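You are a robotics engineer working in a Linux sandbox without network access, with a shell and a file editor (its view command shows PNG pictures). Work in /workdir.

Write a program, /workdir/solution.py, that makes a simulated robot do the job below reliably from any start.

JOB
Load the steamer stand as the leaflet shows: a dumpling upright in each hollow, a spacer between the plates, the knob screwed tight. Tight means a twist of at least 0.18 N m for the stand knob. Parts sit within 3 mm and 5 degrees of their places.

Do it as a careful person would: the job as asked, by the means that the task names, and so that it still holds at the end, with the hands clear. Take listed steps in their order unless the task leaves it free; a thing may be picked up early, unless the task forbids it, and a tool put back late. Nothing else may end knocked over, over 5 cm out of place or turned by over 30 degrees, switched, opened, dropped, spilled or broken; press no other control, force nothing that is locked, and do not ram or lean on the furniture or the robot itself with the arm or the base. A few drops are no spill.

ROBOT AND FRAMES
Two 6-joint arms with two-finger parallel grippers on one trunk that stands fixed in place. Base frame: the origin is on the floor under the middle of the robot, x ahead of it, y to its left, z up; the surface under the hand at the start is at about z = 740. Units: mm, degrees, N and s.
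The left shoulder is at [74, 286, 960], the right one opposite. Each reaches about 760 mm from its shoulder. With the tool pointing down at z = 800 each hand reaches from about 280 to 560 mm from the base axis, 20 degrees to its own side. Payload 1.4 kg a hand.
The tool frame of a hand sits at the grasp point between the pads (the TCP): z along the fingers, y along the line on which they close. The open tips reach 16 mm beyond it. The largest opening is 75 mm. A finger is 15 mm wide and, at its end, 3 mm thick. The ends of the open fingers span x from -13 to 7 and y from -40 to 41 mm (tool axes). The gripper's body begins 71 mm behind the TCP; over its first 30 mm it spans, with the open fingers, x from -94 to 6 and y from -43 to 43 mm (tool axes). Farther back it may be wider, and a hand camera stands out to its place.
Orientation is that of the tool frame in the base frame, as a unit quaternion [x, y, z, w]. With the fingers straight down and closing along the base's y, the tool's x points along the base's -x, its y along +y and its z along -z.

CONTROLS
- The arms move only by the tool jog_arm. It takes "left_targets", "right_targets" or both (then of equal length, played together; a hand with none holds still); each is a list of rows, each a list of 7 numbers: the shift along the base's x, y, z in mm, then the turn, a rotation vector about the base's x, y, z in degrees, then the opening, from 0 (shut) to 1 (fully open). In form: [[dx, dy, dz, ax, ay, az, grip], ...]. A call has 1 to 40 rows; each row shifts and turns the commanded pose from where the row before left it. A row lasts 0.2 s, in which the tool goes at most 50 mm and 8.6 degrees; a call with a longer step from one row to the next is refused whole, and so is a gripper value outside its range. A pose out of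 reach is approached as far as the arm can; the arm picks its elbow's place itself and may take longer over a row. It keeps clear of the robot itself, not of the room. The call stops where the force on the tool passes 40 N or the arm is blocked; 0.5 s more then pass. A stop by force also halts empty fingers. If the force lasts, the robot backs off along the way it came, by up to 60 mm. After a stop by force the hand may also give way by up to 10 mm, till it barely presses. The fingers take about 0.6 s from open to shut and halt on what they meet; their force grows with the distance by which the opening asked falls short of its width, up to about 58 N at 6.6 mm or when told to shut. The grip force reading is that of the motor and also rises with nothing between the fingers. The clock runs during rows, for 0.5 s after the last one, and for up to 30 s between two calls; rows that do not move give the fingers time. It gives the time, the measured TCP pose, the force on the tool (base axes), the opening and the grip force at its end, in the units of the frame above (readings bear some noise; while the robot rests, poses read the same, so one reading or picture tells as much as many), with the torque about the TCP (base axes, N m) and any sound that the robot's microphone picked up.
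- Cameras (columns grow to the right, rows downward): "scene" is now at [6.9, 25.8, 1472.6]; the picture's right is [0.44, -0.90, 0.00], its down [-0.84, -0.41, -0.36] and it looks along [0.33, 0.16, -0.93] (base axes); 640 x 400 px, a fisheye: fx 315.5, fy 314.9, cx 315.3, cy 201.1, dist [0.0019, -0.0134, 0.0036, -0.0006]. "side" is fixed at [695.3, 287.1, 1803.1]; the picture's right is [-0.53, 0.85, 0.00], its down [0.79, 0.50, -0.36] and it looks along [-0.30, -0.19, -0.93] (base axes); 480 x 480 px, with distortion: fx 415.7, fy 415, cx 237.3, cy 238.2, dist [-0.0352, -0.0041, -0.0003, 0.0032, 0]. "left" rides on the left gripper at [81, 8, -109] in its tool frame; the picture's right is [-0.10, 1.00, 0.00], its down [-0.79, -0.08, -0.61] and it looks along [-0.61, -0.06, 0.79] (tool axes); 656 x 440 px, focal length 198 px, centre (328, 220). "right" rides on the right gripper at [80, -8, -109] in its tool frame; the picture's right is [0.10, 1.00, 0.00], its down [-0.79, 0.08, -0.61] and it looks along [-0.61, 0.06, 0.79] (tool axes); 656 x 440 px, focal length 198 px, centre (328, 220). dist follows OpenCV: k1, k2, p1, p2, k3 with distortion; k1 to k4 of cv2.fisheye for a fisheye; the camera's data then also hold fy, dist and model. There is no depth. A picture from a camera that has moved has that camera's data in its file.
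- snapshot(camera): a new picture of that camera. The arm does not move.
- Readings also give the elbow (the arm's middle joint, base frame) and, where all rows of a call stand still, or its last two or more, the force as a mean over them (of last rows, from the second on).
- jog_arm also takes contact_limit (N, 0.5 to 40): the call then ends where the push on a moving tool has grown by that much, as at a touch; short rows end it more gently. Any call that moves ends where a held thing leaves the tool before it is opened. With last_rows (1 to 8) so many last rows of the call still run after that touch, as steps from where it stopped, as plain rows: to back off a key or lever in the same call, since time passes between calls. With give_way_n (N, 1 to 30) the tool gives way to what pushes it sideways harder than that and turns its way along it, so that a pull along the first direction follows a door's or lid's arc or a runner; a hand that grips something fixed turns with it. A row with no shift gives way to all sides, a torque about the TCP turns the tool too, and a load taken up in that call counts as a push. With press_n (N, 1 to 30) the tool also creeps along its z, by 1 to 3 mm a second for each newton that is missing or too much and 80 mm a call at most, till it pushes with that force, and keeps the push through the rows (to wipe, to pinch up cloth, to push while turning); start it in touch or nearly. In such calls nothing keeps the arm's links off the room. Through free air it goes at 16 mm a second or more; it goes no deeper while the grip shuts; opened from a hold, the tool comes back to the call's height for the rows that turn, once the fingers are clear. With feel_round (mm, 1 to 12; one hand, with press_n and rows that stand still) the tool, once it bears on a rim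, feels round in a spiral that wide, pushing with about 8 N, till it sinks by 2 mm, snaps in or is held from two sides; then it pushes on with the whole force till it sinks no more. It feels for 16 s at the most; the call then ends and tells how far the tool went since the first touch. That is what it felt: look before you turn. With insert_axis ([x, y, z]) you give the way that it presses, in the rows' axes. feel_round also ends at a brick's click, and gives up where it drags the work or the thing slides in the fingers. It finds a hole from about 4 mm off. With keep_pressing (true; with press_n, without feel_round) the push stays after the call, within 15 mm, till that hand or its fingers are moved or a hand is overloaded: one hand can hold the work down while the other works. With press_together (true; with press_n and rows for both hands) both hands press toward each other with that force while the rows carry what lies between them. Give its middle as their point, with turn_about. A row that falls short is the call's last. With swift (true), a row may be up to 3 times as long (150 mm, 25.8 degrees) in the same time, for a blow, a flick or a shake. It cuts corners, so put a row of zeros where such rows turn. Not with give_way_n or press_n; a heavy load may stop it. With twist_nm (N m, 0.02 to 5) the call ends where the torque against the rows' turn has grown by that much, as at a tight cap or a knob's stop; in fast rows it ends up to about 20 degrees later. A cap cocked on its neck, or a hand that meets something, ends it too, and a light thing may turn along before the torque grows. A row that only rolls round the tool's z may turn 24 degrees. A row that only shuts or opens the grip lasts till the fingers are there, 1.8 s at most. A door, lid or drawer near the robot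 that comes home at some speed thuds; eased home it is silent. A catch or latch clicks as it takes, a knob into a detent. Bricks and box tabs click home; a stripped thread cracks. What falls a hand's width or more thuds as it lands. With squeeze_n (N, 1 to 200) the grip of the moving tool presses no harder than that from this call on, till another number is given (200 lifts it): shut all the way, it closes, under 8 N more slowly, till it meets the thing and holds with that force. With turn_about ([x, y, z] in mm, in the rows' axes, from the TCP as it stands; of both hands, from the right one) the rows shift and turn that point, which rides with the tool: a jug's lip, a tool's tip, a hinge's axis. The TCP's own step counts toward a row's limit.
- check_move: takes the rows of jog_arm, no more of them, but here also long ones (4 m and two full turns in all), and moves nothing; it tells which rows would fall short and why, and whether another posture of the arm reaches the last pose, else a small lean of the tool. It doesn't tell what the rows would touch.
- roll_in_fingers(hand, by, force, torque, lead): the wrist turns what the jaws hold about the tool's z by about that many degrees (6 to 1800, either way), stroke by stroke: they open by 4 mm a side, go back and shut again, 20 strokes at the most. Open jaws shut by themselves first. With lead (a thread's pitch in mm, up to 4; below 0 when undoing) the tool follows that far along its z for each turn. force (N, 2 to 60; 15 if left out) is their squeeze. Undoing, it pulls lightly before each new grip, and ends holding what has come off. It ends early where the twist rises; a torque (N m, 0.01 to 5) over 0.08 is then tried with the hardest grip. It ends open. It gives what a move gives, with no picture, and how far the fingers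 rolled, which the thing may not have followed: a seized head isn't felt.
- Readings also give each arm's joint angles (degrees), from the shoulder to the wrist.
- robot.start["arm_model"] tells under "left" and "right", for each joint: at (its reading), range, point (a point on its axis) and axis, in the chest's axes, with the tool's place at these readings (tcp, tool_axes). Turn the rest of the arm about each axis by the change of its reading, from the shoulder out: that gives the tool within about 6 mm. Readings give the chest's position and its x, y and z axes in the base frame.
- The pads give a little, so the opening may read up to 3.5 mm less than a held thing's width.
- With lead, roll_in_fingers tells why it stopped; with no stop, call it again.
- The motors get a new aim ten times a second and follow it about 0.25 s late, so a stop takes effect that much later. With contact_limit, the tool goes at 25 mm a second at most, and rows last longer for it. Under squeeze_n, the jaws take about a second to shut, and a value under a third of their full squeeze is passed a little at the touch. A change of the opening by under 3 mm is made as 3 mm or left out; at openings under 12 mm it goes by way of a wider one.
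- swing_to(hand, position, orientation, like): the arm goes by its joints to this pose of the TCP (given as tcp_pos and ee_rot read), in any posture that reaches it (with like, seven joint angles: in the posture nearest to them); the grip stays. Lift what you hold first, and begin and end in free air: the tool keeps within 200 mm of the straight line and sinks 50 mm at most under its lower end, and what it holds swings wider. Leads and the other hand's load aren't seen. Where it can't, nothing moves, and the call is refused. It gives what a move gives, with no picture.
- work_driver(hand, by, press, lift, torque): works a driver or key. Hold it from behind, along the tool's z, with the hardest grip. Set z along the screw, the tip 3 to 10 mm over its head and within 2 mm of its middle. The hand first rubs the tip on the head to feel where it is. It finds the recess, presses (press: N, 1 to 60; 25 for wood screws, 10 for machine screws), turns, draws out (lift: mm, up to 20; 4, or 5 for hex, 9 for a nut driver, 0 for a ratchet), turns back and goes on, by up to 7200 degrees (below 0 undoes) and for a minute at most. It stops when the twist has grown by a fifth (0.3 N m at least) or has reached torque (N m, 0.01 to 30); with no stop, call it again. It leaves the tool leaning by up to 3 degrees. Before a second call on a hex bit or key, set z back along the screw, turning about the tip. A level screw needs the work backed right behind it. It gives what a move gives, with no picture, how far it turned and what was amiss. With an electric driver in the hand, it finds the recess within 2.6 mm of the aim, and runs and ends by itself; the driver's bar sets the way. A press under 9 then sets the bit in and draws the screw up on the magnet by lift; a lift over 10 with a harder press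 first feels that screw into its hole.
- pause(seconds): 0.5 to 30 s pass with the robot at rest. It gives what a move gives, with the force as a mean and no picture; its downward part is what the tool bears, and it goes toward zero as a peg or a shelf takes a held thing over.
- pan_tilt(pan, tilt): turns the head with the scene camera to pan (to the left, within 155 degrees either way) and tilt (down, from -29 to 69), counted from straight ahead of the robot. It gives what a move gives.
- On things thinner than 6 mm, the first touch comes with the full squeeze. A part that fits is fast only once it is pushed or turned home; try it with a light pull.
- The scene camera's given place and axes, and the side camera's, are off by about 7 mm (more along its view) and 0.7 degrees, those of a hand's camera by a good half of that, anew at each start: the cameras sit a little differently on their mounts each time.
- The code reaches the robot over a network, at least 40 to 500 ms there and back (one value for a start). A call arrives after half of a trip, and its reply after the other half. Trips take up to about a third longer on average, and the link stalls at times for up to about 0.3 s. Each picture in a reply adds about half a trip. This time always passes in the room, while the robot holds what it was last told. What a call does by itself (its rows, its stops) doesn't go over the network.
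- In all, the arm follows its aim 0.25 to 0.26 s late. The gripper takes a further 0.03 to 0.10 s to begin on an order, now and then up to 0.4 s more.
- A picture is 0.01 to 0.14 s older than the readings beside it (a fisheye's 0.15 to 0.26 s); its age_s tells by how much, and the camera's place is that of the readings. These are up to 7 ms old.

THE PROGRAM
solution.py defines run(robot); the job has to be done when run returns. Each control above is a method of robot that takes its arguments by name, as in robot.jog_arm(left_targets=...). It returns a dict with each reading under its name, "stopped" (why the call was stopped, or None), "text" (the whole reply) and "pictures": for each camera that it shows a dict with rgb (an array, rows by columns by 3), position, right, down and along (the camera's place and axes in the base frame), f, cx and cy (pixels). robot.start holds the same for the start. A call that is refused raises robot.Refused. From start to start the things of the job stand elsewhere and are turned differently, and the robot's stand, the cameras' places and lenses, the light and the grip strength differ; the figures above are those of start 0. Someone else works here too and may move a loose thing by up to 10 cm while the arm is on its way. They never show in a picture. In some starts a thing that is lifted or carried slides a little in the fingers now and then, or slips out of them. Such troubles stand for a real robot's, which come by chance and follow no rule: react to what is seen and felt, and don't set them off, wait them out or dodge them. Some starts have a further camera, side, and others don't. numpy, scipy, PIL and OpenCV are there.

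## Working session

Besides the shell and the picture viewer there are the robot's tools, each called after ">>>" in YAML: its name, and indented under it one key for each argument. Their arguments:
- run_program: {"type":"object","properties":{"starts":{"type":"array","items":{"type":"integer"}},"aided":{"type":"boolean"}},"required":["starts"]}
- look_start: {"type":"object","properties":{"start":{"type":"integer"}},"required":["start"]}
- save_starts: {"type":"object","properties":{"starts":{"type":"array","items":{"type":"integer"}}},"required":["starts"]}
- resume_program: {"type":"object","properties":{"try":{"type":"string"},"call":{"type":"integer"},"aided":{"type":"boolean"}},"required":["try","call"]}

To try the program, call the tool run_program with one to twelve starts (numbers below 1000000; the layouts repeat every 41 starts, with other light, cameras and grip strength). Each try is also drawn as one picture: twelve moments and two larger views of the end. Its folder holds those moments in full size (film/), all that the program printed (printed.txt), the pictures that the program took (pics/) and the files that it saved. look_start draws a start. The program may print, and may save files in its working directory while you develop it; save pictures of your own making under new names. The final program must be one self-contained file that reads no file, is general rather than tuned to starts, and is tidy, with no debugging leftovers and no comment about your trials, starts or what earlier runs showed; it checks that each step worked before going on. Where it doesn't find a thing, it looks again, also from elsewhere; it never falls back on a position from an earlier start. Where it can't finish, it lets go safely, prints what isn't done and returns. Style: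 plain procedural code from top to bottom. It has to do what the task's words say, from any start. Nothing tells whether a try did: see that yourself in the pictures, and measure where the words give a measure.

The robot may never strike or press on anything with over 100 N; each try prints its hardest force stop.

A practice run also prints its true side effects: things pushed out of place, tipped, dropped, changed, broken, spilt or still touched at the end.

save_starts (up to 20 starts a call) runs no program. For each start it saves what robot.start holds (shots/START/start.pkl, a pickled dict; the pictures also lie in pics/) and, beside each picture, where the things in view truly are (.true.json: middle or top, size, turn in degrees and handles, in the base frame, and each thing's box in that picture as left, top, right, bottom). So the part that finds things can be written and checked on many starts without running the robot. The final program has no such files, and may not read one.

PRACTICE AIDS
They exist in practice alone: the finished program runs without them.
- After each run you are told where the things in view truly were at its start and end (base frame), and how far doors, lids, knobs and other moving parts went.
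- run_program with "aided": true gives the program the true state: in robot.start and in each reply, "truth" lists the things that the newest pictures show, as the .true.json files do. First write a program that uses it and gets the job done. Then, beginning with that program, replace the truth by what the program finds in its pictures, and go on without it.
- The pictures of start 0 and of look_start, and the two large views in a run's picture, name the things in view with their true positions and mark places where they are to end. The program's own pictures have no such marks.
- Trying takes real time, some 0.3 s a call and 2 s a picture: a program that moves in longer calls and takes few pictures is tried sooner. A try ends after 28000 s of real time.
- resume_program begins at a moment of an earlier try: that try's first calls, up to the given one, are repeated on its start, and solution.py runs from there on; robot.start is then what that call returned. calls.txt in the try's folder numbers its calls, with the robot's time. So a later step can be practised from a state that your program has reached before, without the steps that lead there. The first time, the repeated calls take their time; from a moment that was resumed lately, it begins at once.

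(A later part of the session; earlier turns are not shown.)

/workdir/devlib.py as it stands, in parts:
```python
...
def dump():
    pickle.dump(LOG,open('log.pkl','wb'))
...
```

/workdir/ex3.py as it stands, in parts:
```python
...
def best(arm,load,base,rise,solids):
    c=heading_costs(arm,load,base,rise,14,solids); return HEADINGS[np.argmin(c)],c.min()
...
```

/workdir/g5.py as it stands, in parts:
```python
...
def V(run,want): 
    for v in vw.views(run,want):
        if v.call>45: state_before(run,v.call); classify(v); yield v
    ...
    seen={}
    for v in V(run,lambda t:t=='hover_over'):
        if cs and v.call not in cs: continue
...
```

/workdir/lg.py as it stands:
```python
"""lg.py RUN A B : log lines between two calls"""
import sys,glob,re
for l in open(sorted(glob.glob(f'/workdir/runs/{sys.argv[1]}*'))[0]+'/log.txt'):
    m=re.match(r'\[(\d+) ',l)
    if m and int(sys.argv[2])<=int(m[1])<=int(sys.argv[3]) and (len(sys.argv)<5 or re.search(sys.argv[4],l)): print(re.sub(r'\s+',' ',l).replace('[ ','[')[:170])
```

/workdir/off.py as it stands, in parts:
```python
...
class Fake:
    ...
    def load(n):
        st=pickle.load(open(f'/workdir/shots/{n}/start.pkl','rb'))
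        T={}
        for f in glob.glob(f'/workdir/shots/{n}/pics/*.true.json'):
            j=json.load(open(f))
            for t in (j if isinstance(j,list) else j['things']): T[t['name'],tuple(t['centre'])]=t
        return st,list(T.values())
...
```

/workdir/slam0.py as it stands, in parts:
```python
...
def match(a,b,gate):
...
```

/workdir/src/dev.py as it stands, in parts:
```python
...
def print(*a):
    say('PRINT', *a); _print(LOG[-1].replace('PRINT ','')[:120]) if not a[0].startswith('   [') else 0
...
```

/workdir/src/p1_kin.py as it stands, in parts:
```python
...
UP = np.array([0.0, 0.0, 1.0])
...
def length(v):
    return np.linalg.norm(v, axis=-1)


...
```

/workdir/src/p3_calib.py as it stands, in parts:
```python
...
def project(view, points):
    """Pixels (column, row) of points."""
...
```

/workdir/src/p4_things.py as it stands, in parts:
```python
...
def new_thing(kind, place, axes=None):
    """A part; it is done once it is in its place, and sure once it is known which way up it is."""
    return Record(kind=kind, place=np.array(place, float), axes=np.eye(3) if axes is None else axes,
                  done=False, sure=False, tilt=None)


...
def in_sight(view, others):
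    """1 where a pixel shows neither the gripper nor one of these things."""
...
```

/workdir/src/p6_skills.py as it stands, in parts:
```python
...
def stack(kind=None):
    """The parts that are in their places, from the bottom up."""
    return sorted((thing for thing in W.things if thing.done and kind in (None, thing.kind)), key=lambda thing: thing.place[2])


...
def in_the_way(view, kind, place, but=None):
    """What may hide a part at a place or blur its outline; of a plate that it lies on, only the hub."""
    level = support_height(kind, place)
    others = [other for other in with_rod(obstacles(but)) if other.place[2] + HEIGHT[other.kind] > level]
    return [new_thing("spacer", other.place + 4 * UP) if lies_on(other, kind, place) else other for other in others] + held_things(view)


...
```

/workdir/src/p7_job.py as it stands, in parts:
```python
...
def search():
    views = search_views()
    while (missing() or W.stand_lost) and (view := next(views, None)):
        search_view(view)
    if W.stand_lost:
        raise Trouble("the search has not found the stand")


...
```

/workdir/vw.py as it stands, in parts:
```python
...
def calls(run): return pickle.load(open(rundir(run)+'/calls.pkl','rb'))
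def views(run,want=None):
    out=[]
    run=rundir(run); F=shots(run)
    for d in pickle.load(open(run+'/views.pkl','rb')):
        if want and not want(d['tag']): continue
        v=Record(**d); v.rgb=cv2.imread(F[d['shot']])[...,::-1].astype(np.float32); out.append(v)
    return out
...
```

```bash
cd /workdir; cat > cl.py <<'E'
"""cl.py RUN A B : the calls between two numbers"""
import sys,pickle,glob,numpy as np
C=pickle.load(open(sorted(glob.glob(f'/workdir/runs/{sys.argv[1]}*'))[0]+'/calls.pkl','rb'))
for n in range(int(sys.argv[2]),int(sys.argv[3])+1):
    k,kw,r=C[n]
    if r=='refused': print(n,k,'refused');continue
    if k=='snapshot':
        T=[t for t in r.get('truth') or [] if 'dumpling' in t['name']]
        print(n,'snap',kw['camera'],[(np.round(t['centre'],1).tolist(),t.get('tilt')) for t in sorted(T,key=lambda t:np.linalg.norm(np.array(t['centre'])-P))[:1]]);continue
    if k!='jog_arm': print(n,k);continue
    h='left' if 'left_targets' in kw else 'right'; R=np.array(kw[h+'_targets']); P=np.array(r[h+'_tcp_pos'])
    print(n,h[0],len(R),'ask %.1f'%(R[-1,6]*75),kw.get('squeeze_n',''),'d',R[:,:3].sum(0).round(0),'t %.1f'%r['time'],P,'w',r[h+'_width'],'f',r[h+'_finger_force'],(r['stopped'] or '')[:40])
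E
python3 cl.py 030_start10 330 339; echo; python3 cl.py 030_start10 493 501; echo;  python3 cl.py 030_start10 688 696; echo; grep -h "left the tool" runs/028_start*/log.txt | wc -l;  for s in 3 6 7 8; do grep -c "left the tool" runs/028_start$s/log.txt; grep -h " G " runs/028_start$s/log.txt | grep -o "[0-9./]*>[0-9.>/]*" | tr '\n' ' '; echo; done
```

```text
330 r 3 ask 50.0  d [ 1. -1. -2.] t 546.2 [ 293.1 -182.7  770.3] w 49.7 f 0.0 
331 r 1 ask 50.0  d [0. 1. 3.] t 547.2 [ 293.1 -182.1  770.5] w 49.7 f 0.0 
332 r 5 ask 0.0  d [0. 0. 0.] t 549.8 [ 293.4 -182.3  770.4] w 31.3 f 3.3 
333 r 1 ask 0.0  d [0. 0. 0.] t 550.8 [ 293.4 -182.3  770.4] w 31.3 f 3.0 
334 r 2 ask 30.9  d [0. 0. 0.] t 552.0 [ 293.4 -182.3  770.4] w 31.3 f 2.9 
335 r 4 ask 30.9  d [ 6.  2. 32.] t 553.7 [ 293.5 -183.2  795.9] w 32.1 f 0.4 
336 r 5 ask 30.9  d [-12.  -2. -38.] t 554.4 [ 293.6 -182.9  796.3] w 30.8 f 0.3 stopped in row 1 (right hand): the held 
337 r 1 ask 30.9  d [1. 1. 1.] t 555.5 [ 293.3 -183.   796.2] w 30.8 f 0.1 
338 r 1 ask 44.8  d [0. 0. 0.] t 556.7 [ 293.4 -182.6  796.3] w 44.8 f 0.0 
339 r 4 ask 44.8  d [ 5.  2. 17.] t 558.4 [ 293.1 -183.6  806.2] w 44.8 f 0.2 

493 r 3 ask 50.0  d [-4.  1.  4.] t 790.4 [224.9 -39.8 772.4] w 50.0 f 0.1 
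494 r 1 ask 50.0  d [ 1. -2. -4.] t 791.4 [225.3 -40.6 771.9] w 50.0 f 0.1 
495 r 5 ask 0.0 3 d [0. 0. 0.] t 794.2 [225.4 -40.7 771.9] w 30.8 f 4.0 
496 r 1 ask 0.0  d [0. 0. 0.] t 795.2 [225.4 -40.7 771.9] w 30.8 f 4.6 
497 r 2 ask 30.4 200 d [0. 0. 0.] t 796.4 [225.4 -40.7 772. ] w 30.8 f 4.5 
498 r 4 ask 30.4  d [ 7.  2. 33.] t 798.6 [226.9 -41.8 797.5] w 30.0 f 5.2 stopped in row 4 (right hand): the held 
499 r 1 ask 30.4  d [1. 1. 1.] t 799.7 [226.4 -41.5 797. ] w 30.0 f 4.9 
500 r 1 ask 44.0  d [0. 0. 0.] t 800.9 [226.2 -41.7 797.2] w 44.0 f 0.0 
501 r 4 ask 44.0  d [ 4.  4. 18.] t 802.5 [226.8 -42.5 806.9] w 44.0 f 0.1 

688 r 3 ask 50.0  d [ 8. -2. -7.] t 1077.8 [294.5 -42.9 771.7] w 49.7 f 0.0 
689 r 1 ask 50.0  d [-5.  1.  6.] t 1078.8 [293.6 -42.5 772. ] w 49.7 f 0.0 
690 r 5 ask 0.0  d [0. 0. 0.] t 1081.6 [293.7 -42.5 772.1] w 30.5 f 4.2 
691 r 1 ask 0.0  d [0. 0. 0.] t 1082.6 [293.7 -42.4 772.1] w 30.5 f 3.3 
692 r 2 ask 30.1  d [0. 0. 0.] t 1083.8 [293.7 -42.4 772.1] w 30.5 f 3.5 
693 r 4 ask 30.1  d [ 4.  4. 36.] t 1086.0 [294.  -43.  798.6] w 30.5 f 0.1 stopped in row 4 (right hand): the held 
694 r 1 ask 30.1  d [1. 2. 1.] t 1087.0 [293.5 -42.8 798.1] w 30.5 f 0.1 
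695 r 1 ask 44.5  d [0. 0. 0.] t 1088.2 [293.5 -42.7 798.2] w 44.3 f 0.1 
696 r 4 ask 44.5  d [ 5.  3. 20.] t 1089.9 [294.2 -43.1 808.1] w 44.3 f 0.0 

0
0
31.4/3.9>31.4>31.4/3.4 31.9/3.0>31.9>31.9/3.7 31.4/4.1>31.4>31.4/3.6 31.3/3.3>31.3>31.3/3.5 30.1/5.1>30.1>30.1/5.3 31.0/3.7>31.0>31.0/3.8 31.6/3.4>31.6>31.6/3.8 30.4/5.9>30.4>30.4/5.7 31.4/4.4>31.4>31.4/4.1 30.4/5.9>30.4>30.4/5.6 30.5/5.1>30.5>30.5/5.4 32.3/2.8>32.3>32.3/3.2 29.6/5.2>29.6>29.6/5.1 29.3/5.5>29.2>29.3/5.6 30.5/3.9>30.5>30.5/3.7 28.6/6.1>28.6>28.6/6.0 28.8/5.7>28.8>28.8/5.6 29.2/4.9>29.2>29.2/4.4 32.2/3.0>32.2>32.2/3.7 32.3/2.8>32.3>32.3/3.4 31.2/4.8>31.2>31.2/4.5 32.2/3.4>32.2>32.2/3.2 32.4/3.1>32.4>32.4/2.9 32.4/2.9>32.4>32.4/2.8 30.6/3.3>30.6>30.6/3.1 31.7/2.9>31.7>31.7/2.6 29.9/5.4>29.9>29.9/4.7 31.4/3.3>31.4>31.4/3.1 30.7/3.7>30.7>30.8/3.9 30.6/3.9>30.6>30.6/3.8 31.1/4.7>31.1>31.1/4.9 31.6/3.9>31.6>31.6/4.2 31.7/3.9>31.7>31.7/4.3 31.6/3.7>31.6>31.6/4.2 31.6/3.6>31.6>31.6/3.9 31.2/4.1>31.2>31.2/4.2 31.1/4.0>31.1>31.1/4.0 32.3/2.6>32.3>32.4/3.1 32.3/2.7>32.3>32.3/2.2 31.1/3.6>31.1>31.1/4.1 30.7/4.3>30.8>30.8/4.5 32.4/2.9>32.4>32.4/2.4 31.3/4.0>31.3>31.3/3.9 32.2/3.1>32.2>32.2/2.8 30.4/5.1>30.4>30.4/5.7 31.2/3.6>31.2>31.2/3.0 31.3/3.6>31.3>31.3/4.0 32.2/2.9>32.2>32.2/2.4 32.3/2.6>32.3>32.3/3.4 32.2/3.6>32.2>32.3/3.4 32.2/3.0>32.2>32.2/3.2 32.0/3.1>32.0>32.0/2.7 31.6/3.7>31.6>31.6/4.0 29.8/5.0>29.8>29.8/5.3 31.4/3.6>31.4>31.4/3.6 31.8/3.7>31.8>31.8/4.0 31.2/4.8>31.2>31.2/4.2 32.2/3.2>32.2>32.2/2.8 31.1/4.3>31.1>31.1/4.5 31.0/4.4>31.0>31.0/3.7 31.3/4.7>31.3>31.3/4.1 31.3/4.2>31.3>31.3/4.0 32.6/3.0>32.6>32.6/3.0 31.9/3.1>31.9>31.9/3.4 32.3/2.7>32.3>32.3/2.9 31.9/3.7>31.9>31.9/3.1 
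0
31.0/4.4>31.0>31.0/4.7 31.7/3.4>31.7>31.7/3.9 31.4/3.6>31.4>31.4/3.8 32.0/3.6>32.0>32.0/2.4 31.7/3.6>31.7>31.7/3.5 31.0/4.0>31.0>31.0/3.7 30.7/4.0>30.7>30.7/4.2 31.7/3.2>31.7>31.7/2.4 31.4/2.9>31.4>31.4/2.7 31.4/2.6>31.4>31.4/2.8 31.4/2.8>31.4>31.4/3.1 31.4/3.0>31.4>31.4/3.1 32.3/2.8>32.3>32.3/2.9 31.0/4.6>31.0>31.0/4.4 30.4/4.7>30.4>30.4/3.6 30.0/4.3>30.0>30.0/4.6 29.7/5.0>29.7>29.7/5.8 30.0/4.6>30.0>30.0/4.3 31.4/3.0>31.4>31.4/2.6 29.7/5.3>29.7>29.7/4.7 30.7/3.8>30.7>30.7/3.5 30.7/3.7>30.7>30.7/3.7 29.7/5.9>29.7>29.7/5.3 29.4/5.0>29.4>29.4/5.2 31.7/3.2>31.7>31.7/2.9 29.7/4.8>29.7>29.7/5.0 32.0/1.9>32.0>32.0/2.7 29.7/5.1>29.7>29.7/3.9 29.4/4.9>29.4>29.4/4.9 29.0/5.2>29.0>29.0/5.1 31.4/4.3>31.4>31.4/3.5 32.0/3.7>32.0>32.0/3.3 31.4/5.0>31.4>31.4/4.5 31.0/4.8>31.0>31.4/4.9 31.4/4.5>31.4>31.4/4.6 32.3/3.1>32.3>32.3/2.6 30.4/4.6>30.4>30.4/4.8 32.0/2.6>32.0>32.0/2.4 28.7/6.2>28.7>28.7/5.7 30.7/3.2>30.7>30.7/3.8 30.7/2.3>30.7>30.7/3.1 30.0/4.0>30.0>30.0/3.5 31.4/3.4>31.4>31.4/3.1 31.4/3.9>31.4>31.4/3.6 31.4/3.6>31.4>31.4/4.0 31.4/3.7>31.4>31.4/3.2 29.0/4.3>29.0>29.0/4.8 29.0/4.9>29.0>29.0/4.0 31.4/3.7>31.4>31.4/3.2 31.7/3.8>31.7>31.7/2.9 31.0/4.0>31.0>31.0/3.4 31.7/3.2>31.7>31.7/3.2 30.7/4.4>30.7>30.7/3.3 29.7/4.6>29.7>29.7/4.0 31.7/4.3>31.7>31.7/4.2 31.4/3.8>31.4>31.4/4.2 31.7/4.1>31.7>31.7/3.7 31.7/3.7>31.7>31.7/3.6 31.7/3.9>31.7>31.7/3.8 32.3/2.9>32.3>32.3/3.4 31.7/2.5>31.7>31.7/2.3 30.0/3.7>30.0>30.0/4.5 30.7/3.8>30.7>30.7/3.3 30.7/3.7>30.7>30.7/3.0 30.4/3.9>30.4>30.4/3.6 29.0/5.6>29.0>29.0/5.9 31.0/3.9>31.0>31.0/3.3 32.0/3.4>32.0>32.0/3.7 31.0/3.3>31.0>31.0/3.3 30.7/3.5>30.7>30.7/3.6 31.0/3.2>31.0>31.0/3.3 29.7/5.0>29.7>29.7/4.7 
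0
31.7/3.7>31.7>31.7/3.5 31.0/4.7>31.0>31.0/4.0 31.4/4.3>31.4>31.4/3.9 32.0/3.1>32.0>32.0/3.5 31.4/4.0>31.4>31.4/3.7 31.4/3.9>31.4>31.4/4.1 31.4/2.6>31.4>31.4/3.1 31.4/3.3>31.4>31.4/2.9 31.4/3.1>31.4>31.4/3.4 28.7/7.3>28.7>28.7/6.6 29.7/4.5>29.7>29.7/5.0 31.0/3.1>31.0>31.0/2.7 31.4/4.1>31.4>31.4/4.3 31.4/3.9>31.4>31.4/4.2 31.7/3.6>31.7>31.7/4.2 31.4/3.7>31.4>31.4/3.9 32.3/3.3>32.3>32.3/2.8 31.4/4.5>31.4>31.4/4.1 30.0/5.9>30.0>30.0/5.9 30.7/4.7>30.7>30.7/4.6 30.7/3.9>30.7>30.7/4.4 31.7/2.9>31.7>31.7/3.4 30.4/3.4>30.4>30.4/3.9 30.0/5.1>30.0>30.0/4.5 29.7/6.4>29.7>29.7/6.3 31.0/3.8>31.0>31.0/3.8 28.7/7.6>28.4>28.7/7.9 30.7/3.5>30.7>30.7/3.3 30.4/3.1>30.4>30.4/3.1 29.0/5.8>29.0>29.0/5.4 32.0/3.2>32.0>32.0/2.7 31.4/4.2>31.4>31.4/3.6 31.0/4.2>31.0>31.0/4.7 31.0/4.0>31.0>31.0/3.8 31.0/3.6>31.0>31.0/4.1 31.4/3.2>31.4>31.4/3.2 32.0/3.0>32.0>32.0/3.1 32.0/3.5>32.0>32.0/3.0 32.0/2.7>32.0>32.0/3.5 31.0/4.2>31.0>31.0/4.3 32.0/3.4>32.0>32.0/3.8 31.4/3.9>31.4>31.4/3.6 30.7/3.7>30.7>30.7/4.1 30.4/5.0>30.4>30.4/4.7 31.7/2.6>31.7>31.7/2.9 30.0/4.5>30.0>30.0/4.5 29.4/4.9>29.4>29.4/5.0 30.0/3.8>30.0>30.0/4.2 30.7/4.1>30.7>30.7/3.6 29.7/4.8>29.7>29.7/5.3 30.7/3.6>30.7>30.7/3.5 31.0/3.3>31.0>31.0/2.9 30.7/3.5>30.7>30.7/3.1 30.7/3.0>30.7>30.7/3.9 31.0/4.2>31.0>31.0/3.9 31.0/4.5>31.0>31.0/4.5 31.7/2.9>31.7>31.7/2.9 31.7/2.9>31.7>31.7/3.0 31.4/3.4>31.4>31.4/3.4 29.7/5.3>29.7>29.7/4.7 29.4/5.2>29.4>29.4/5.8 30.7/3.8>30.7>30.7/3.7 31.0/3.3>31.0>31.0/3.9 30.7/4.0>30.7>30.7/4.0 29.4/4.8>29.4>29.4/5.5 30.4/4.0>30.4>30.4/4.3 32.7/2.3>32.7>32.7/2.3 29.4/6.2>29.4>29.4/6.5 30.0/4.7>30.0>30.0/4.1 30.7/3.9>30.7>30.7/3.3 30.0/5.1>30.0>30.0/5.1 30.4/4.5>30.4>30.4/4.5 
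0
30.9/4.0>30.9>30.9/4.3 31.6/3.5>31.6>31.6/3.2 30.6/4.0>30.6>30.6/3.9 30.8/3.2>30.8>30.8/3.1 31.2/2.8>31.2>31.2/2.3 30.6/3.9>30.6>30.6/3.3 30.2/4.3>30.2>30.2/4.7 29.8/4.5>29.8>29.8/4.8 30.2/4.8>30.2>30.2/4.7 30.2/4.3>30.2>30.2/4.2 30.7/3.5>30.7>30.7/3.4 30.7/3.8>30.7>30.7/3.6 31.3/4.1>31.3>31.3/4.8 30.9/3.7>30.9>30.9/4.2 30.8/4.2>30.8>30.9/4.4 31.1/3.0>31.1>31.1/2.9 29.1/6.0>29.1>29.1/6.0 28.5/6.0>28.5>28.5/5.9 32.1/2.9>32.1>32.1/3.1 30.9/4.5>30.9>30.9/4.3 31.6/3.2>31.6>31.6/2.7 31.1/3.8>31.1>31.1/3.7 32.2/2.1>32.2>32.2/1.6 29.6/5.0>29.6>29.6/5.4 29.1/5.8>29.1>29.1/6.0 28.9/6.5>28.9>28.9/6.1 28.7/5.5>28.7>28.7/5.5 30.0/3.1>30.0>30.0/3.8 28.7/5.1>28.7>28.7/5.2 28.6/5.9>28.6>28.7/6.1 31.1/4.4>31.1>31.1/4.8 33.0/2.6>33.0>33.0/2.4 31.2/4.3>31.2>31.2/4.5 32.2/3.3>32.2>32.2/3.3 32.0/3.3>32.0>32.0/3.2 29.5/6.8>29.5>29.5/6.1 31.3/4.0>31.3>31.3/3.9 31.1/4.4>31.1>31.1/4.1 31.6/3.3>31.6>31.6/2.9 30.8/4.0>30.8>30.8/4.9 30.9/4.5>30.9>30.9/4.8 30.6/4.4>30.6>30.6/3.6 30.9/5.0>30.9>30.9/4.4 32.1/3.2>32.1>32.1/2.5 31.2/4.1>31.2>31.2/3.9 31.9/3.1>31.9>31.9/3.3 31.7/3.2>31.7>31.7/3.3 31.2/3.9>31.2>31.2/3.8 31.9/3.6>31.9>31.9/3.5 31.3/4.6>31.3>31.3/4.3 30.9/4.9>30.9>30.9/4.8 31.6/3.8>31.6>31.6/3.9 31.5/3.9>31.5>31.5/3.9 31.5/3.6>31.5>31.5/4.0 30.3/4.2>30.3>30.3/4.1 29.6/4.5>29.6>29.6/5.2 30.0/4.8>30.0>30.0/4.5 30.2/4.4>30.2>30.2/3.7 29.8/4.5>29.8>29.8/4.5 31.6/2.6>31.6>31.6/2.7 31.2/4.2>31.2>31.3/4.5 30.2/5.9>30.2>30.2/6.0 31.2/4.4>31.2>31.2/4.3 29.9/5.9>29.9>29.9/5.7 30.7/4.7>30.7>30.7/4.2 29.5/6.0>29.6>29.6/6.4 31.5/4.2>31.5>31.5/4.2 32.0/2.8>32.0>32.0/3.8 31.5/3.9>31.5>31.5/3.4 31.1/4.2>31.2>31.2/4.6 30.7/3.9>30.7>30.8/4.1 32.0/2.1>32.0>32.0/2.3 
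```

```bash
cd /workdir; cat > nz.py <<'E'
"""nz.py RUN.. : true offsets of the nested dumplings (radial, tangential) in the last truth that shows each plate"""
import sys,pickle,glob,numpy as np
np.set_printoptions(precision=1,suppress=True,linewidth=200)
ALL=[]
for run in sorted(sum([glob.glob(f'/workdir/runs/{a}*') for a in sys.argv[1:]],[])):
    C=pickle.load(open(run+'/calls.pkl','rb')); best={}
    for k,kw,r in C:
        if k!='snapshot' or r=='refused': continue
        T=r.get('truth') or []
        for p in T:
            if p['name']!='steamer plate' or min(abs(p['centre'][2]-z) for z in (776,828,880))>2: continue
            c=np.array(p['centre']); D=[t for t in T if 'dumpling' in t['name'] and abs(t['centre'][2]-c[2]-9)<5 and np.linalg.norm(np.array(t['centre'])[:2]-c[:2])<70]
            if len(D)==4: best[round((c[2]-776)/52)]=(p,D)
    out=[]
    for lv in sorted(best):
        p,D=best[lv]; c=np.array(p['centre'])
        for t in D:
            d=np.array(t['centre'])-c; a=(np.degrees(np.arctan2(d[1],d[0]))-p['turn']); r=np.hypot(*d[:2])
            ALL.append((r,a%90,d[2],t.get('tilt') or 0)); out.append('%.1f,%.1f,%s'%(r-50,np.radians(a%90-45)*50,t.get('tilt') or ''))
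        out.append('(%.1f)|'%(p['turn']%90))
    print(run[-8:],' '.join(out))
A=np.array(ALL); print(len(A),A.mean(0),A.std(0)); e=np.hypot(A[:,0]-A[:,0].mean(),np.radians(A[:,1]-45)*50); print(np.sort(e)[-15:])
E
python3 - <<'E'
import pickle
C=pickle.load(open('/workdir/runs/029_start3/calls.pkl','rb'))
T=[r['truth'] for k,kw,r in C if k=='snapshot'][-3]
for t in T[:7]: print(t)
E
python3 nz.py 029
```

```text
{'name': 'steamer stand', 'centre': [382.0, 166.0, 824.0], 'size': [124.0, 124.0, 168.0], 'yaw': 114.0, 'tilt': 0, 'foot_top_z': [740.0, 908.0]}
{'name': 'steamer plate', 'centre': [382.0, 165.0, 776.0], 'size': [168.0, 168.0, 28.0], 'yaw': -113.0, 'tilt': 0, 'foot_top_z': [762.0, 790.0]}
{'name': 'rice dumpling', 'centre': [429.0, 182.0, 785.0], 'size': [38.0, 36.0, 40.0], 'yaw': -55.0, 'tilt': 0, 'foot_top_z': [765.0, 804.0]}
{'name': 'rice dumpling', 'centre': [335.0, 145.0, 785.0], 'size': [38.0, 36.0, 40.0], 'yaw': -168.0, 'tilt': 0, 'foot_top_z': [765.0, 804.0]}
{'name': 'rice dumpling', 'centre': [430.0, 183.0, 837.0], 'size': [38.0, 36.0, 40.0], 'yaw': 11.0, 'tilt': 0, 'foot_top_z': [817.0, 856.0]}
{'name': 'rice dumpling', 'centre': [336.0, 149.0, 889.0], 'size': [38.0, 36.0, 40.0], 'yaw': 35.0, 'tilt': 0, 'foot_top_z': [869.0, 908.0]}
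{'name': 'brass spacer', 'centre': [382.0, 165.0, 854.0], 'size': [22.0, 22.0, 24.0], 'yaw': -130.0, 'tilt': 0, 'foot_top_z': [842.0, 866.0]}Traceback (most recent call last):
  File "/workdir/nz.py", line 18, in <module>
    d=np.array(t['centre'])-c; a=(np.degrees(np.arctan2(d[1],d[0]))-p['turn']); r=np.hypot(*d[:2])
                                                                    ~^^^^^^^^
KeyError: 'turn'
```

```bash
cd /workdir; sed -i "s/p\['turn'\]/p['yaw']/g" nz.py; python3 nz.py 029
```

```text
_start10 -0.8,-0.9, 1.4,1.4, 1.5,-0.8, 0.5,1.8, (70.0)|
_start11 -1.9,-0.4, 0.0,-2.5, 1.2,1.4, 1.2,0.4, (49.0)|
_start12 1.0,0.3, 0.2,1.4, 1.0,0.3, 1.8,-0.9, (56.0)| 1.0,0.3, 1.0,0.3, 0.0,0.5, -1.2,-0.3, (56.0)|
_start13 -1.8,-0.2, 0.4,1.6, 0.2,0.6, 1.4,1.5, (50.0)|
_start15 -1.6,0.1, 1.3,2.2, 1.2,-0.9, 1.3,2.2, (63.0)| -1.9,-0.1, -1.9,-0.1, 0.7,-1.9, -1.9,-0.1, (62.0)|
_start16 -0.4,-1.5, 1.8,-0.9, 0.0,0.5, 1.8,-0.9, (56.0)|
9_start3 -0.0,-2.7, 1.5,0.9, 0.7,-0.9, -0.2,-0.5, (68.0)|
9_start4 0.2,1.1, 0.5,-0.3, 1.6,1.3, 0.5,-0.3, (79.0)|
9_start5 -0.8,-1.3, 0.6,1.4, 0.5,-0.8, 0.1,0.5, (73.0)|
9_start6 -0.7,-1.6, 1.2,-1.4, 1.0,2.5, 2.2,-1.3, (41.0)|
9_start7 -0.9,-0.4, 0.4,2.5, -1.9,-0.4, 2.2,0.3, (49.0)|
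9_start8 0.1,-0.5, 1.2,1.4, 0.2,0.5, -1.9,-0.4, (49.0)| 0.1,0.4, -1.0,-0.6, 0.1,0.4, 1.0,-0.7, (48.0)|
60 [50.3 45.1  9.   0. ] [1.1 1.3 0.  0. ]
[1.9 2.1 2.2 2.2 2.2 2.2 2.2 2.2 2.4 2.4 2.4 2.5 2.5 2.6 2.7]
```

```bash
cd /workdir; cat > nz.py <<'E'
"""nz.py RUN.. : true offsets of dumplings at each NESTED note"""
import sys,pickle,glob,re,numpy as np
np.set_printoptions(precision=1,suppress=True,linewidth=200)
ALL=[]
for run in sorted(sum([glob.glob(f'/workdir/runs/{a}*') for a in sys.argv[1:] if a[0]!='-'],[])):
    C=pickle.load(open(run+'/calls.pkl','rb')); L=open(run+'/log.txt').read().split('\n'); tilt=None
    for l in L:
        m=re.search(r'FETCH dumpling.*tilt (\S+)',l)
        if m: tilt=float(m[1])
        m=re.match(r'\[(\d+) \d+s\] NESTED \[(.*?)\]',l)
        if not m: continue
        n=int(m[1]); meas=np.array(m[2].split(),float); T=C[n][2].get('truth') or []
        P=[p for p in T if p['name']=='steamer plate' and min(abs(p['centre'][2]-z) for z in (776,828,880))<2]
        if not P: continue
        p=max(P,key=lambda p:p['centre'][2]); c=np.array(p['centre']); h=C[n][1]['camera']; tcp=np.array(C[n-1][2][h+'_tcp_pos'])
        D=[t for t in T if 'dumpling' in t['name'] and abs(t['centre'][2]-c[2]-9)<15 and np.linalg.norm(np.array(t['centre'])[:2]-c[:2])<75]
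        if not D: continue
        t=min(D,key=lambda t:np.linalg.norm((np.array(t['centre'])-tcp)[:2])); d=np.array(t['centre'])-c
        H=50.3*np.array([[np.cos(a),np.sin(a)] for a in np.radians(p['yaw']+45+90*np.arange(4))]); e=d[:2]-H; e=e[np.argmin(np.linalg.norm(e,axis=1))]
        ALL.append([np.hypot(*e),np.hypot(*meas[:2]),d[2],t['tilt'],tilt,*(meas[:2]-e)])
        if np.hypot(*e)>2.6 or np.hypot(*meas[:2])>2.3 or t['tilt']: print(run[-7:],n,'tilt',tilt,'true',e,'%.1f'%np.hypot(*e),'z',d[2],t['tilt'],'meas',meas[:2],'%.1f'%np.hypot(*meas[:2]))
A=np.array(ALL); print(len(A),'true hist',np.histogram(A[:,0],np.arange(0,5,.5))[0],'meas',np.histogram(A[:,1],np.arange(0,5,.5))[0],'meas err sd',A[:,5:].std(0))
for t in np.unique(A[:,4]): print(t,(A[:,4]==t).sum(),'%.2f'%A[A[:,4]==t,0].mean())
E
python3 nz.py 029
```

```text
start10 326 tilt -0.0 true [2.  0.5] 2.1 z 8.0 2 meas [ 0.  -2.1] 2.1
start10 452 tilt 24.0 true [ 1.  -0.5] 1.1 z 9.0 0 meas [-2.3  0.2] 2.3
start10 473 tilt 12.0 true [ 3.  -0.5] 3.1 z 9.0 1 meas [-0.3  0.3] 0.5
start10 493 tilt -0.0 true [ 1.5 -1. ] 1.7 z 8.0 2 meas [0.  1.4] 1.4
start10 513 tilt 12.0 true [3.  0.5] 3.0 z 9.0 0 meas [-0.3  0.5] 0.5
start10 536 tilt 35.0 true [3.  0.5] 3.0 z 9.0 0 meas [-0.6 -0.5] 0.8
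start11 110 tilt -0.0 true [ 2.5 -1.2] 2.8 z 9.0 0 meas [ 1.3 -1.2] 1.8
start11 270 tilt -0.0 true [ 2.5 -0.2] 2.5 z 8.0 3 meas [ 1.7 -0.8] 1.9
start11 411 tilt 12.0 true [0.5 0.8] 1.0 z 8.0 2 meas [-0.2 -0.6] 0.6
start12 129 tilt -0.0 true [-1.  -0.7] 1.2 z 9.0 0 meas [-2.3 -0.4] 2.3
start12 316 tilt -0.0 true [-2.  -0.7] 2.1 z 9.0 1 meas [-2.9 -0.2] 2.9
start12 502 tilt 35.0 true [ 1.5 -1.2] 1.9 z 8.0 2 meas [-2.3  1.8] 3.0
start12 523 tilt 12.0 true [ 1.5 -1.2] 1.9 z 8.0 2 meas [0.9 0.7] 1.1
start12 544 tilt 12.0 true [1.2 2.5] 2.7 z 9.0 1 meas [-0.4  0.8] 0.9
start12 564 tilt 12.0 true [1.2 2.5] 2.7 z 9.0 1 meas [-2.  -0.7] 2.1
start13 290 tilt -12.0 true [-0.9  0.1] 0.9 z 8.0 2 meas [-0.8  1. ] 1.3
start13 476 tilt 12.0 true [1.7 2. ] 2.7 z 9.0 0 meas [0.2 0.9] 1.0
start15 156 tilt -0.0 true [ 0.6 -2.6] 2.7 z 9.0 0 meas [-0.7 -1.1] 1.3
start15 177 tilt -0.0 true [2.6 0.6] 2.7 z 9.0 0 meas [0.7 0.3] 0.8
start15 288 tilt 24.0 true [ 1.4 -1.6] 2.1 z 8.0 2 meas [-1.4  0.5] 1.5
start15 460 tilt 35.0 true [ 2.4 -0.6] 2.4 z 8.0 2 meas [-1.1  1.7] 2.0
start15 481 tilt 24.0 true [0.6 2.4] 2.4 z 9.0 2 meas [-1.1  1.6] 2.0
start15 501 tilt 24.0 true [0.6 2.4] 2.4 z 9.0 2 meas [-0.3  1. ] 1.1
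start16 115 tilt -0.0 true [0.5 1.2] 1.3 z 9.0 0 meas [-1.1  2.2] 2.5
start16 156 tilt -0.0 true [ 2.8 -0.5] 2.8 z 9.0 0 meas [1.  0.4] 1.1
start16 281 tilt 35.0 true [1.8 0.5] 1.9 z 9.0 0 meas [2.9 3.5] 4.6
start16 322 tilt 24.0 true [ 0.5 -3.2] 3.2 z 8.0 3 meas [-0.8  1.5] 1.7
start16 452 tilt 35.0 true [1.8 2.5] 3.1 z 9.0 1 meas [-0.9 -0.2] 0.9
start16 473 tilt 24.0 true [ 1.5 -2.2] 2.6 z 8.0 2 meas [2.5 2.3] 3.4
start16 496 tilt -0.0 true [ 0.5 -2.2] 2.2 z 8.0 3 meas [0.9 0.1] 1.0
start16 522 tilt 12.0 true [1.2 2.5] 2.7 z 9.0 0 meas [-0.4  0.4] 0.5
start16 544 tilt 24.0 true [1.2 2.5] 2.7 z 9.0 0 meas [-1.   0.3] 1.0
_start3 116 tilt -0.0 true [ 0.7 -2.7] 2.7 z 9.0 0 meas [-0.  -1.4] 1.4
_start3 268 tilt 12.0 true [-2.3  0.3] 2.3 z 9.0 0 meas [-3.6  1.3] 3.8
_start3 459 tilt 35.0 true [ 2.7 -1.3] 3.0 z 7.0 3 meas [-2.   2.1] 3.0
_start3 480 tilt 12.0 true [ 0.7 -2.3] 2.4 z 7.0 3 meas [-2.   0.2] 2.0
_start3 504 tilt 24.0 true [2.3 2.7] 3.5 z 10.0 5 meas [0.4 1.5] 1.6
_start3 524 tilt 35.0 true [2.3 2.7] 3.5 z 10.0 5 meas [ 0.4 -1.1] 1.2
_start4 138 tilt -0.0 true [ 2.1 -0.8] 2.3 z 9.0 1 meas [ 0.8 -0.6] 1.0
_start4 158 tilt -0.0 true [ 2.1 -0.8] 2.3 z 9.0 1 meas [ 0.  -1.6] 1.7
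_start4 278 tilt -0.0 true [0.6 0.3] 0.6 z 8.0 1 meas [-0.1 -0.1] 0.2
_start5 113 tilt -0.0 true [-2.6  0.4] 2.6 z 9.0 0 meas [-4.   1.2] 4.2
_start5 433 tilt 24.0 true [ 2.6 -1.6] 3.1 z 9.0 0 meas [-1.9  0.3] 2.0
_start6 164 tilt -0.0 true [ 2.8 -0.7] 2.9 z 9.0 0 meas [ 0.2 -0.2] 0.3
_start6 283 tilt 12.0 true [-0.8  2.7] 2.8 z 9.0 0 meas [-1.8  0.6] 1.9
_start6 305 tilt -0.0 true [0.3 0.2] 0.4 z 8.0 2 meas [-0.3 -0.5] 0.6
_start6 421 tilt 24.0 true [ 1.7 -2.2] 2.8 z 9.0 0 meas [-0.5  1.2] 1.3
_start6 486 tilt 12.0 true [ 2.7 -1.2] 3.0 z 9.0 0 meas [-0.4  0.4] 0.6
_start7 272 tilt 12.0 true [-1.  -1.3] 1.6 z 9.0 0 meas [-2.6 -2. ] 3.3
_start7 317 tilt 12.0 true [ 1.5 -2.2] 2.6 z 8.0 2 meas [ 1.  -2.7] 2.8
_start7 339 tilt -0.0 true [ 0.5 -0.2] 0.5 z 8.0 2 meas [-0.7  0.3] 0.8
_start7 458 tilt 24.0 true [2.  1.7] 2.6 z 9.0 0 meas [0.8 0.1] 0.8
_start7 482 tilt 24.0 true [1.4 1.9] 2.3 z 8.0 1 meas [ 0.1 -0.1] 0.1
_start8 268 tilt -0.0 true [-1.   0.7] 1.3 z 9.0 0 meas [-2.1  1.5] 2.6
_start8 309 tilt 12.0 true [1.3 2. ] 2.3 z 7.0 3 meas [-0.1  0.2] 0.3
_start8 452 tilt 12.0 true [-0.1 -0.9] 0.9 z 8.0 1 meas [-2.  -1.5] 2.5
_start8 474 tilt 12.0 true [ 1.9 -1.9] 2.7 z 8.0 1 meas [ 0.6 -0.6] 0.9
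_start8 495 tilt 12.0 true [0.9 2.9] 3.1 z 9.0 0 meas [0.1 0.8] 0.8
_start8 515 tilt 35.0 true [0.9 2.9] 3.1 z 9.0 0 meas [-0.6  0.8] 1.0
152 true hist [ 6 26 14 40 33 24  7  2  0] meas [20 48 36 22 15  6  2  1  1] meas err sd [1.  1.4]
-12.0 6 1.63
-0.0 82 1.57
12.0 34 2.06
24.0 22 2.19
35.0 8 2.73
```

```bash
cd /workdir; python3 lg.py 029_start3 440 482 | cut -c1-200; cat > nz2.py <<'E'
import sys,pickle,glob,re,numpy as np
np.set_printoptions(precision=2,suppress=True,linewidth=200)
ALL=[]; vec=lambda s:np.array(s.split(),float)
for run in sorted(sum([glob.glob(f'/workdir/runs/{a}*') for a in sys.argv[1:] if a[0]!='-'],[])):
    VW={d['call']:d for d in pickle.load(open(run+'/views.pkl','rb'))}; L=open(run+'/log.txt').read().split('\n'); tilt=None; H={}
    for l in L:
        m=re.search(r'FETCH dumpling.*tilt (\S+)',l)
        if m: tilt=float(m[1]); H={}
        m=re.match(r'\[(\d+) \d+s\] (stack|spot dumpling True|in hand dumpling).* T \[(.*?)\]',l)
        if m and int(m[1]) in VW:
            a=VW[int(m[1])]['tool'][1][:,1]*[1,1,0]; a/=np.linalg.norm(a); R=np.array([np.cross(a,[0,0,1]),a,[0,0,1]]); H.setdefault(m[2][:2],[]).append(R@vec(m[3]))
        m=re.match(r'\[(\d+) \d+s\] NESTED \[(.*?)\] T \[(.*?)\]',l)
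        if m and len(H.get('in',[]))==3 and len(H.get('st',[]))==2 and len(H['sp'])==2:
            ALL.append(np.r_[tilt,R@vec(m[2]),H['sp'][0],H['in'][0],H['in'][2],H['st'][0],H['st'][1],H['sp'][1],H['sp'][1]-H['st'][1],R@vec(m[2])+H['sp'][1]-H['st'][1]])
A=np.array(ALL); names='meas hover grip over_plate stack1 stack2 nested nested-stack trueoff'.split()
for t in np.unique(A[:,0]):
    B=A[A[:,0]==t,1:].reshape(-1,9,3); B=B[(abs(B)<9).all((1,2))]; print('tilt',t,len(B))
    for n,k in enumerate(names): print('   %-13s'%k,B[:,n].mean(0),B[:,n].std(0))
E
python3 nz2.py 029
```

```text
[443 870s] spot dumpling True (array([432.45, -191.98, 744. ]), array([-0.52, 1.83, 0. ]), 0) 1.00 0.84 0.45 doubt 0.45 T [1.6 -0. 0. ] tilt 0 
[445 877s] down [-0.2 1.6 -1.91] [2. -3.6 -0.1] 
[449 881s] grip [3.65 -0.78 0.65] 31.6 3.8 
[449 881s] pleats 0.36 
[449 881s] in hand dumpling True [-3.18 0.03] [0. 0. 0.] 31.6 3.8 T [0.8 -1.3 -0. ] tilt 0 
[451 884s] pleats 0.41 
[451 884s] in hand dumpling True [-0.57 -0.18] [0. 0. 0.] 31.6 3.8 T [2.4 -2.9 -0.2] tilt 0 
[453 891s] pleats 0.33 
[453 891s] in hand dumpling False [0.02 0.02] [0. 0. 0.] 31.6 4.0 T [3.7 -1.2 0.2] tilt 0 
[453 891s] stack [0.01 -0.05 0.18] -0.1 17 doubt 0.26 T [-0.7 0.5 -0.2] tilt 0 
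[455 895s] down [0.64 0.17 0.39] [-0.1 -0.6 1.1] 
[459 899s] stack [-1.48 -2.91 -0.03] -3.5 1 doubt 0.24 T [0.8 4.4 0. ] tilt 3 
[459 899s] spot dumpling True (array([361.55, 213.83, 869. ]), array([-2.05, 2.13, 0. ]), 0) 0.92 0.43 0.39 doubt 0.24 T [3.5 -1.8 -2. ] tilt 3 
[459 899s] NESTED [-2.05 2.13 0. ] T [3.5 -1.8 -2. ] tilt 3 
[459 899s] PRINT Trying again: the dumpling does not sit right in its hollow. 
[459 899s] == stack 15 
[460 902s] FETCH dumpling [361.55 213.83 869. ] left tilt 12 pick -30 cost 8.9 
[464 907s] spot dumpling True (array([363.58, 213.62, 869. ]), array([2.03, -0.2 , 0. ]), 0) 0.78 0.47 0.43 doubt 0.31 T [1.4 -1.6 -2. ] tilt 3 
[466 912s] down [0.49 0.33 0.8 ] [3.1 -1.3 -0.1] 
[470 916s] grip [0.28 0.69 3.62] 31.0 4.2 
[470 916s] pleats 0.43 
[470 916s] in hand dumpling True [-0.94 1.26] [0. 0. 0.] 31.0 4.2 T [1.8 -1. -2. ] tilt 4 
[472 919s] pleats 0.34 
[472 919s] in hand dumpling True [-0.94 0.31] [0. 0. 0.] 31.0 4.4 T [2.1 -2.6 -2.3] tilt 4 
[474 922s] pleats 0.34 
[474 922s] in hand dumpling True [-0.78 0.44] [0. 0. 0.] 31.0 4.0 T [1.3 -2.1 -1.9] tilt 4 
[474 922s] stack [0.13 -0.03 0.24] 0.2 21 doubt 0.27 T [-0.9 0.5 -0.2] tilt 0 
[476 926s] down [1.32 -0.18 -0.38] [1. -0.8 0.1] 
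[480 930s] stack [0.21 0.68 0.29] -0.1 10 doubt 0.25 T [-1. 0.9 -0.3] tilt 3 
[480 930s] spot dumpling True (array([361.84, 212.54, 869. ]), array([-2.01, 0.23, 0. ]), 0) 0.75 0.55 0.43 doubt 0.25 T [1.2 -1.5 -2. ] tilt 3 
[480 930s] NESTED [-2.01 0.23 0. ] T [1.2 -1.5 -2. ] tilt 3 
[480 930s] == stack 16 
[480 930s] FETCH dumpling [365.2 -190.13 744. ] right tilt 24 pick 40 cost 11.9 
tilt -12.0 6
   meas          [0.59 0.01 0.  ] [0.36 0.87 0.  ]
   hover         [ 0.99 -0.74  0.  ] [2.14 1.24 0.  ]
   grip          [ 0.77 -0.52  0.  ] [2.31 0.96 0.  ]
   over_plate    [ 1.27 -0.5  -0.3 ] [1.6  1.36 0.56]
   stack1        [ 0.23 -0.25  0.15] [1.38 1.47 0.43]
   stack2        [ 0.28 -0.17  0.2 ] [1.5  1.48 0.38]
   nested        [ 0.23  0.01 -0.17] [1.66 2.07 0.37]
   nested-stack  [-0.04  0.18 -0.37] [0.55 0.77 0.43]
   trueoff       [ 0.55  0.2  -0.37] [0.58 1.22 0.43]
tilt -0.0 73
   meas          [-0.27 -0.16  0.  ] [1.11 0.83 0.  ]
   hover         [ 1.95  0.04 -0.03] [2.   1.69 0.16]
   grip          [1.97 0.12 0.01] [2.03 1.52 0.39]
   over_plate    [ 1.66 -0.13 -0.12] [1.39 1.83 0.9 ]
   stack1        [ 0.33 -0.17  0.4 ] [1.14 1.8  0.4 ]
   stack2        [ 0.38 -0.1   0.35] [1.17 1.72 0.41]
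   nested        [ 1.65 -0.23 -0.08] [1.51 2.   0.27]
   nested-stack  [ 1.27 -0.13 -0.43] [0.82 0.6  0.47]
   trueoff       [ 1.   -0.29 -0.43] [1.11 0.93 0.47]
tilt 12.0 29
   meas          [-0.68  0.14  0.  ] [1.18 0.75 0.  ]
   hover         [ 1.97 -0.41 -0.14] [1.88 1.82 0.43]
   grip          [ 2.02 -0.23 -0.03] [1.97 1.87 0.89]
   over_plate    [ 2.51 -0.36 -0.01] [1.9  1.51 0.98]
   stack1        [ 0.49 -0.1   0.34] [1.77 1.45 0.46]
   stack2        [ 0.57 -0.11  0.35] [1.83 1.51 0.54]
   nested        [ 2.48 -0.29 -0.31] [2.03 1.47 0.59]
   nested-stack  [ 1.91 -0.19 -0.66] [0.79 0.43 0.56]
   trueoff       [ 1.23 -0.05 -0.66] [1.42 0.9  0.56]
tilt 24.0 17
   meas          [-0.44  0.43  0.  ] [0.99 1.05 0.  ]
   hover         [2.37 0.42 0.  ] [1.97 1.89 0.  ]
   grip          [2.31 0.46 0.  ] [1.91 1.76 0.  ]
   over_plate    [2.97 0.37 0.23] [1.86 1.52 0.49]
   stack1        [0.04 0.54 0.45] [1.6  1.84 0.5 ]
   stack2        [0.15 0.73 0.38] [1.66 1.9  0.56]
   nested        [ 2.67  0.2  -0.24] [2.3  1.47 0.42]
   nested-stack  [ 2.52 -0.53 -0.61] [1.27 0.77 0.61]
   trueoff       [ 2.08 -0.1  -0.61] [0.9  0.72 0.61]
tilt 35.0 5
   meas          [-2.47  0.98  0.  ] [1.2  0.47 0.  ]
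   hover         [3.95 1.03 0.  ] [2.26 0.85 0.  ]
   grip          [4.25 0.4  0.  ] [1.93 1.02 0.  ]
   over_plate    [2.97 0.45 0.44] [2.48 1.06 0.43]
   stack1        [-0.14  0.38  0.32] [1.08 0.67 0.35]
   stack2        [-0.15  1.08  0.36] [1.19 1.84 0.33]
   nested        [ 3.95  0.06 -0.8 ] [1.63 0.95 0.75]
   nested-stack  [ 4.11 -1.02 -1.16] [0.63 1.97 0.46]
   trueoff       [ 1.64 -0.03 -1.16] [1.65 1.87 0.46]
```

```bash
cd /workdir; cat > pl0.py <<'E'
from g5 import *
import pickle,re
off.note=note=lambda *a:None
D=[]
for run in sorted(glob.glob('runs/029_start*')):
    name=run.split('/')[1]+'$'; 
    C=pickle.load(open(run+'/calls.pkl','rb')); L=open(run+'/log.txt').read().split('\n'); vec=lambda s:np.array(s.split(),float); want={}
    st=np.zeros(3); ST=[vec(m[1]) for l in L for m in [re.match(r'\[\d+ \d+s\] stack.* T \[(.*?)\] tilt 0',l)] if m]; base=np.median(ST,0)*[1,1,0]
    for l in L:
        m=re.match(r'\[(\d+) \d+s\] spot dumpling True \(array\(\[(.*?)\]\).* T \[(.*?)\] tilt 0',l)
        if m: want[int(m[1])]=vec(m[2].replace(',',' '))+vec(m[3])-base
    vw.rundir=lambda r,run=run:'/workdir/'+run
    for v in V(run,lambda t:t in('hover_over','nest')):
        if v.call in want:
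            d=new_thing('dumpling',want[v.call]); c=np.round(project(v,d.place+20*UP)).astype(int)
            others=[o for o in in_the_way(v,'dumpling',d.place) if length((o.place-d.place)[:2])>12 and (o.kind!='dumpling' or abs(o.place[2]-d.place[2])<9)]
            mask=in_sight(v,others); v.grades=None; v.rgb=v.rgb.astype(np.uint8)
            D.append((dict(vars(v)),d.place,mask.astype(np.uint8),run[-7:]))
pickle.dump(D,open('pl.pkl','wb')); print(len(D))
E
python3 pl0.py; ls -la pl.pkl; sed -n 1,60p off.py
```

```text
282
-rw-r--r-- 1 agent agent 325860076 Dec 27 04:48 pl.pkl
"""offline planner test: python3 off.py STATE.pkl ... | layout numbers (perfect motion, no vision)"""
import sys,glob,time,traceback,json,pickle
src=''.join(open(f).read() for f in sorted(glob.glob('/workdir/src/p*.py')))+open('/workdir/src/dev.py').read()
exec(compile(src,'solution.py','exec'))
REAL=dict(globals())
QUIET='-q' in sys.argv
print=_print
def note(*a):
    if a[0] in ('SHIFT','UPRIGHT') or (a[0] in ('FETCH','KNOB') and not QUIET): print('  ',len(stack()),*a)
def checkpoint(): pass
def vs_truth(t): return ''
ROWS=[0]
def send(arm,aims,**o):
    ROWS[0]+=len(aims)+2.5
    arm.aim=np.array(aims[-1]); arm.q=arm.aim.copy(); arm.force=np.zeros(3); arm.torque=np.array([0,0,max(.05,(W.turned-2000)*.014)])
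def trailing(arm,q,way): return 1e-6*np.asarray(way,float)+0*q
def learn_trailing(*a): pass
def come_down(arm,place,axes,*a): glide(arm,place+14*UP,axes); glide(arm,place,axes,.15); return np.zeros(3)
def jaws(arm,opening,squeeze=None):
    arm.opening=opening; arm.width=opening or HOLDS[KIND[0]].width; arm.pinch=4; ROWS[0]+=7; return arm.width
KIND=[None]
_take=take
def take(arm,thing,*a): KIND[0]=thing.kind; return _take(arm,thing,*a)
def look(arm):
    v=Record(camera=arm.name,rgb=np.zeros((440,656,3),'f4'),lens={},focal=np.array([198.,198]),centre=np.array([327.5,219.5]),tool=tool_pose(arm),width=arm.width,doubt=0)
    v.place,v.axes=lens_pose(arm,arm.errors,*v.tool); arm.view=v; return v
def spot(*a): return True
def spot_stand(*a): return True
def check_load(*a,**k): pass
def fit_pleats(v,d,*a,**k): return d,1.
def fit_outline_(v,d,*a,**k): return d,1,1
class Fake:
    n=base=time=0; truth=[]
    def __init__(s,start): s.start=start
def layout(n):
    """things and fixtures from a saved start; parts hidden by the arms come from start 0, shifted"""
    def load(n):
        st=pickle.load(open(f'/workdir/shots/{n}/start.pkl','rb'))
        T={}
        for f in glob.glob(f'/workdir/shots/{n}/pics/*.true.json'):
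            j=json.load(open(f))
            for t in (j if isinstance(j,list) else j['things']): T[t['name'],tuple(t['centre'])]=t
        return st,list(T.values())
    st,T=load(n); fake=Fake(st); fake.snapshot=lambda camera:st; wake(fake)
    view=new_view('scene'); classify(view); map_fixtures(view)
    K={v:k for k,v in NAMES.items()}
    for t in sorted(T,key=lambda t:'stand' not in t['name']):
        k=K[t['name']]; W.things.append(new_thing(k,at_height(t['centre'],TABLE+4*(k=='dumpling')),about(2,t['yaw']) if k=='plate' else None))
    W.stand=W.things[0]; W.surveyed=True; search_view(view)
    for k in missing():
        while k in missing():
            P,c=free_places(new_thing(k,[0,0,0])); ref=np.mean([t.place for t in W.things if t.kind==('spacer' if k=='knob' else k)],0)
            W.things.append(new_thing(k,P[np.argmin(length(P-ref))])); print('   made up',k)
    for a in W.arms.values(): a.q=PARKED.copy(); a.aim=PARKED.copy(); look(a)
    return loose('knob')[0].place[:2].round()
if __name__=='__main__':
  real_fit=fit_outline
  for f in [a for a in sys.argv[1:] if a[0]!='-']:
    fit_outline=real_fit; d=layout(int(f)) if f.isdigit() else load_state(Fake(None),f)
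    fit_outline=fit_outline_; t=time.time(); ROWS[0]=0
```

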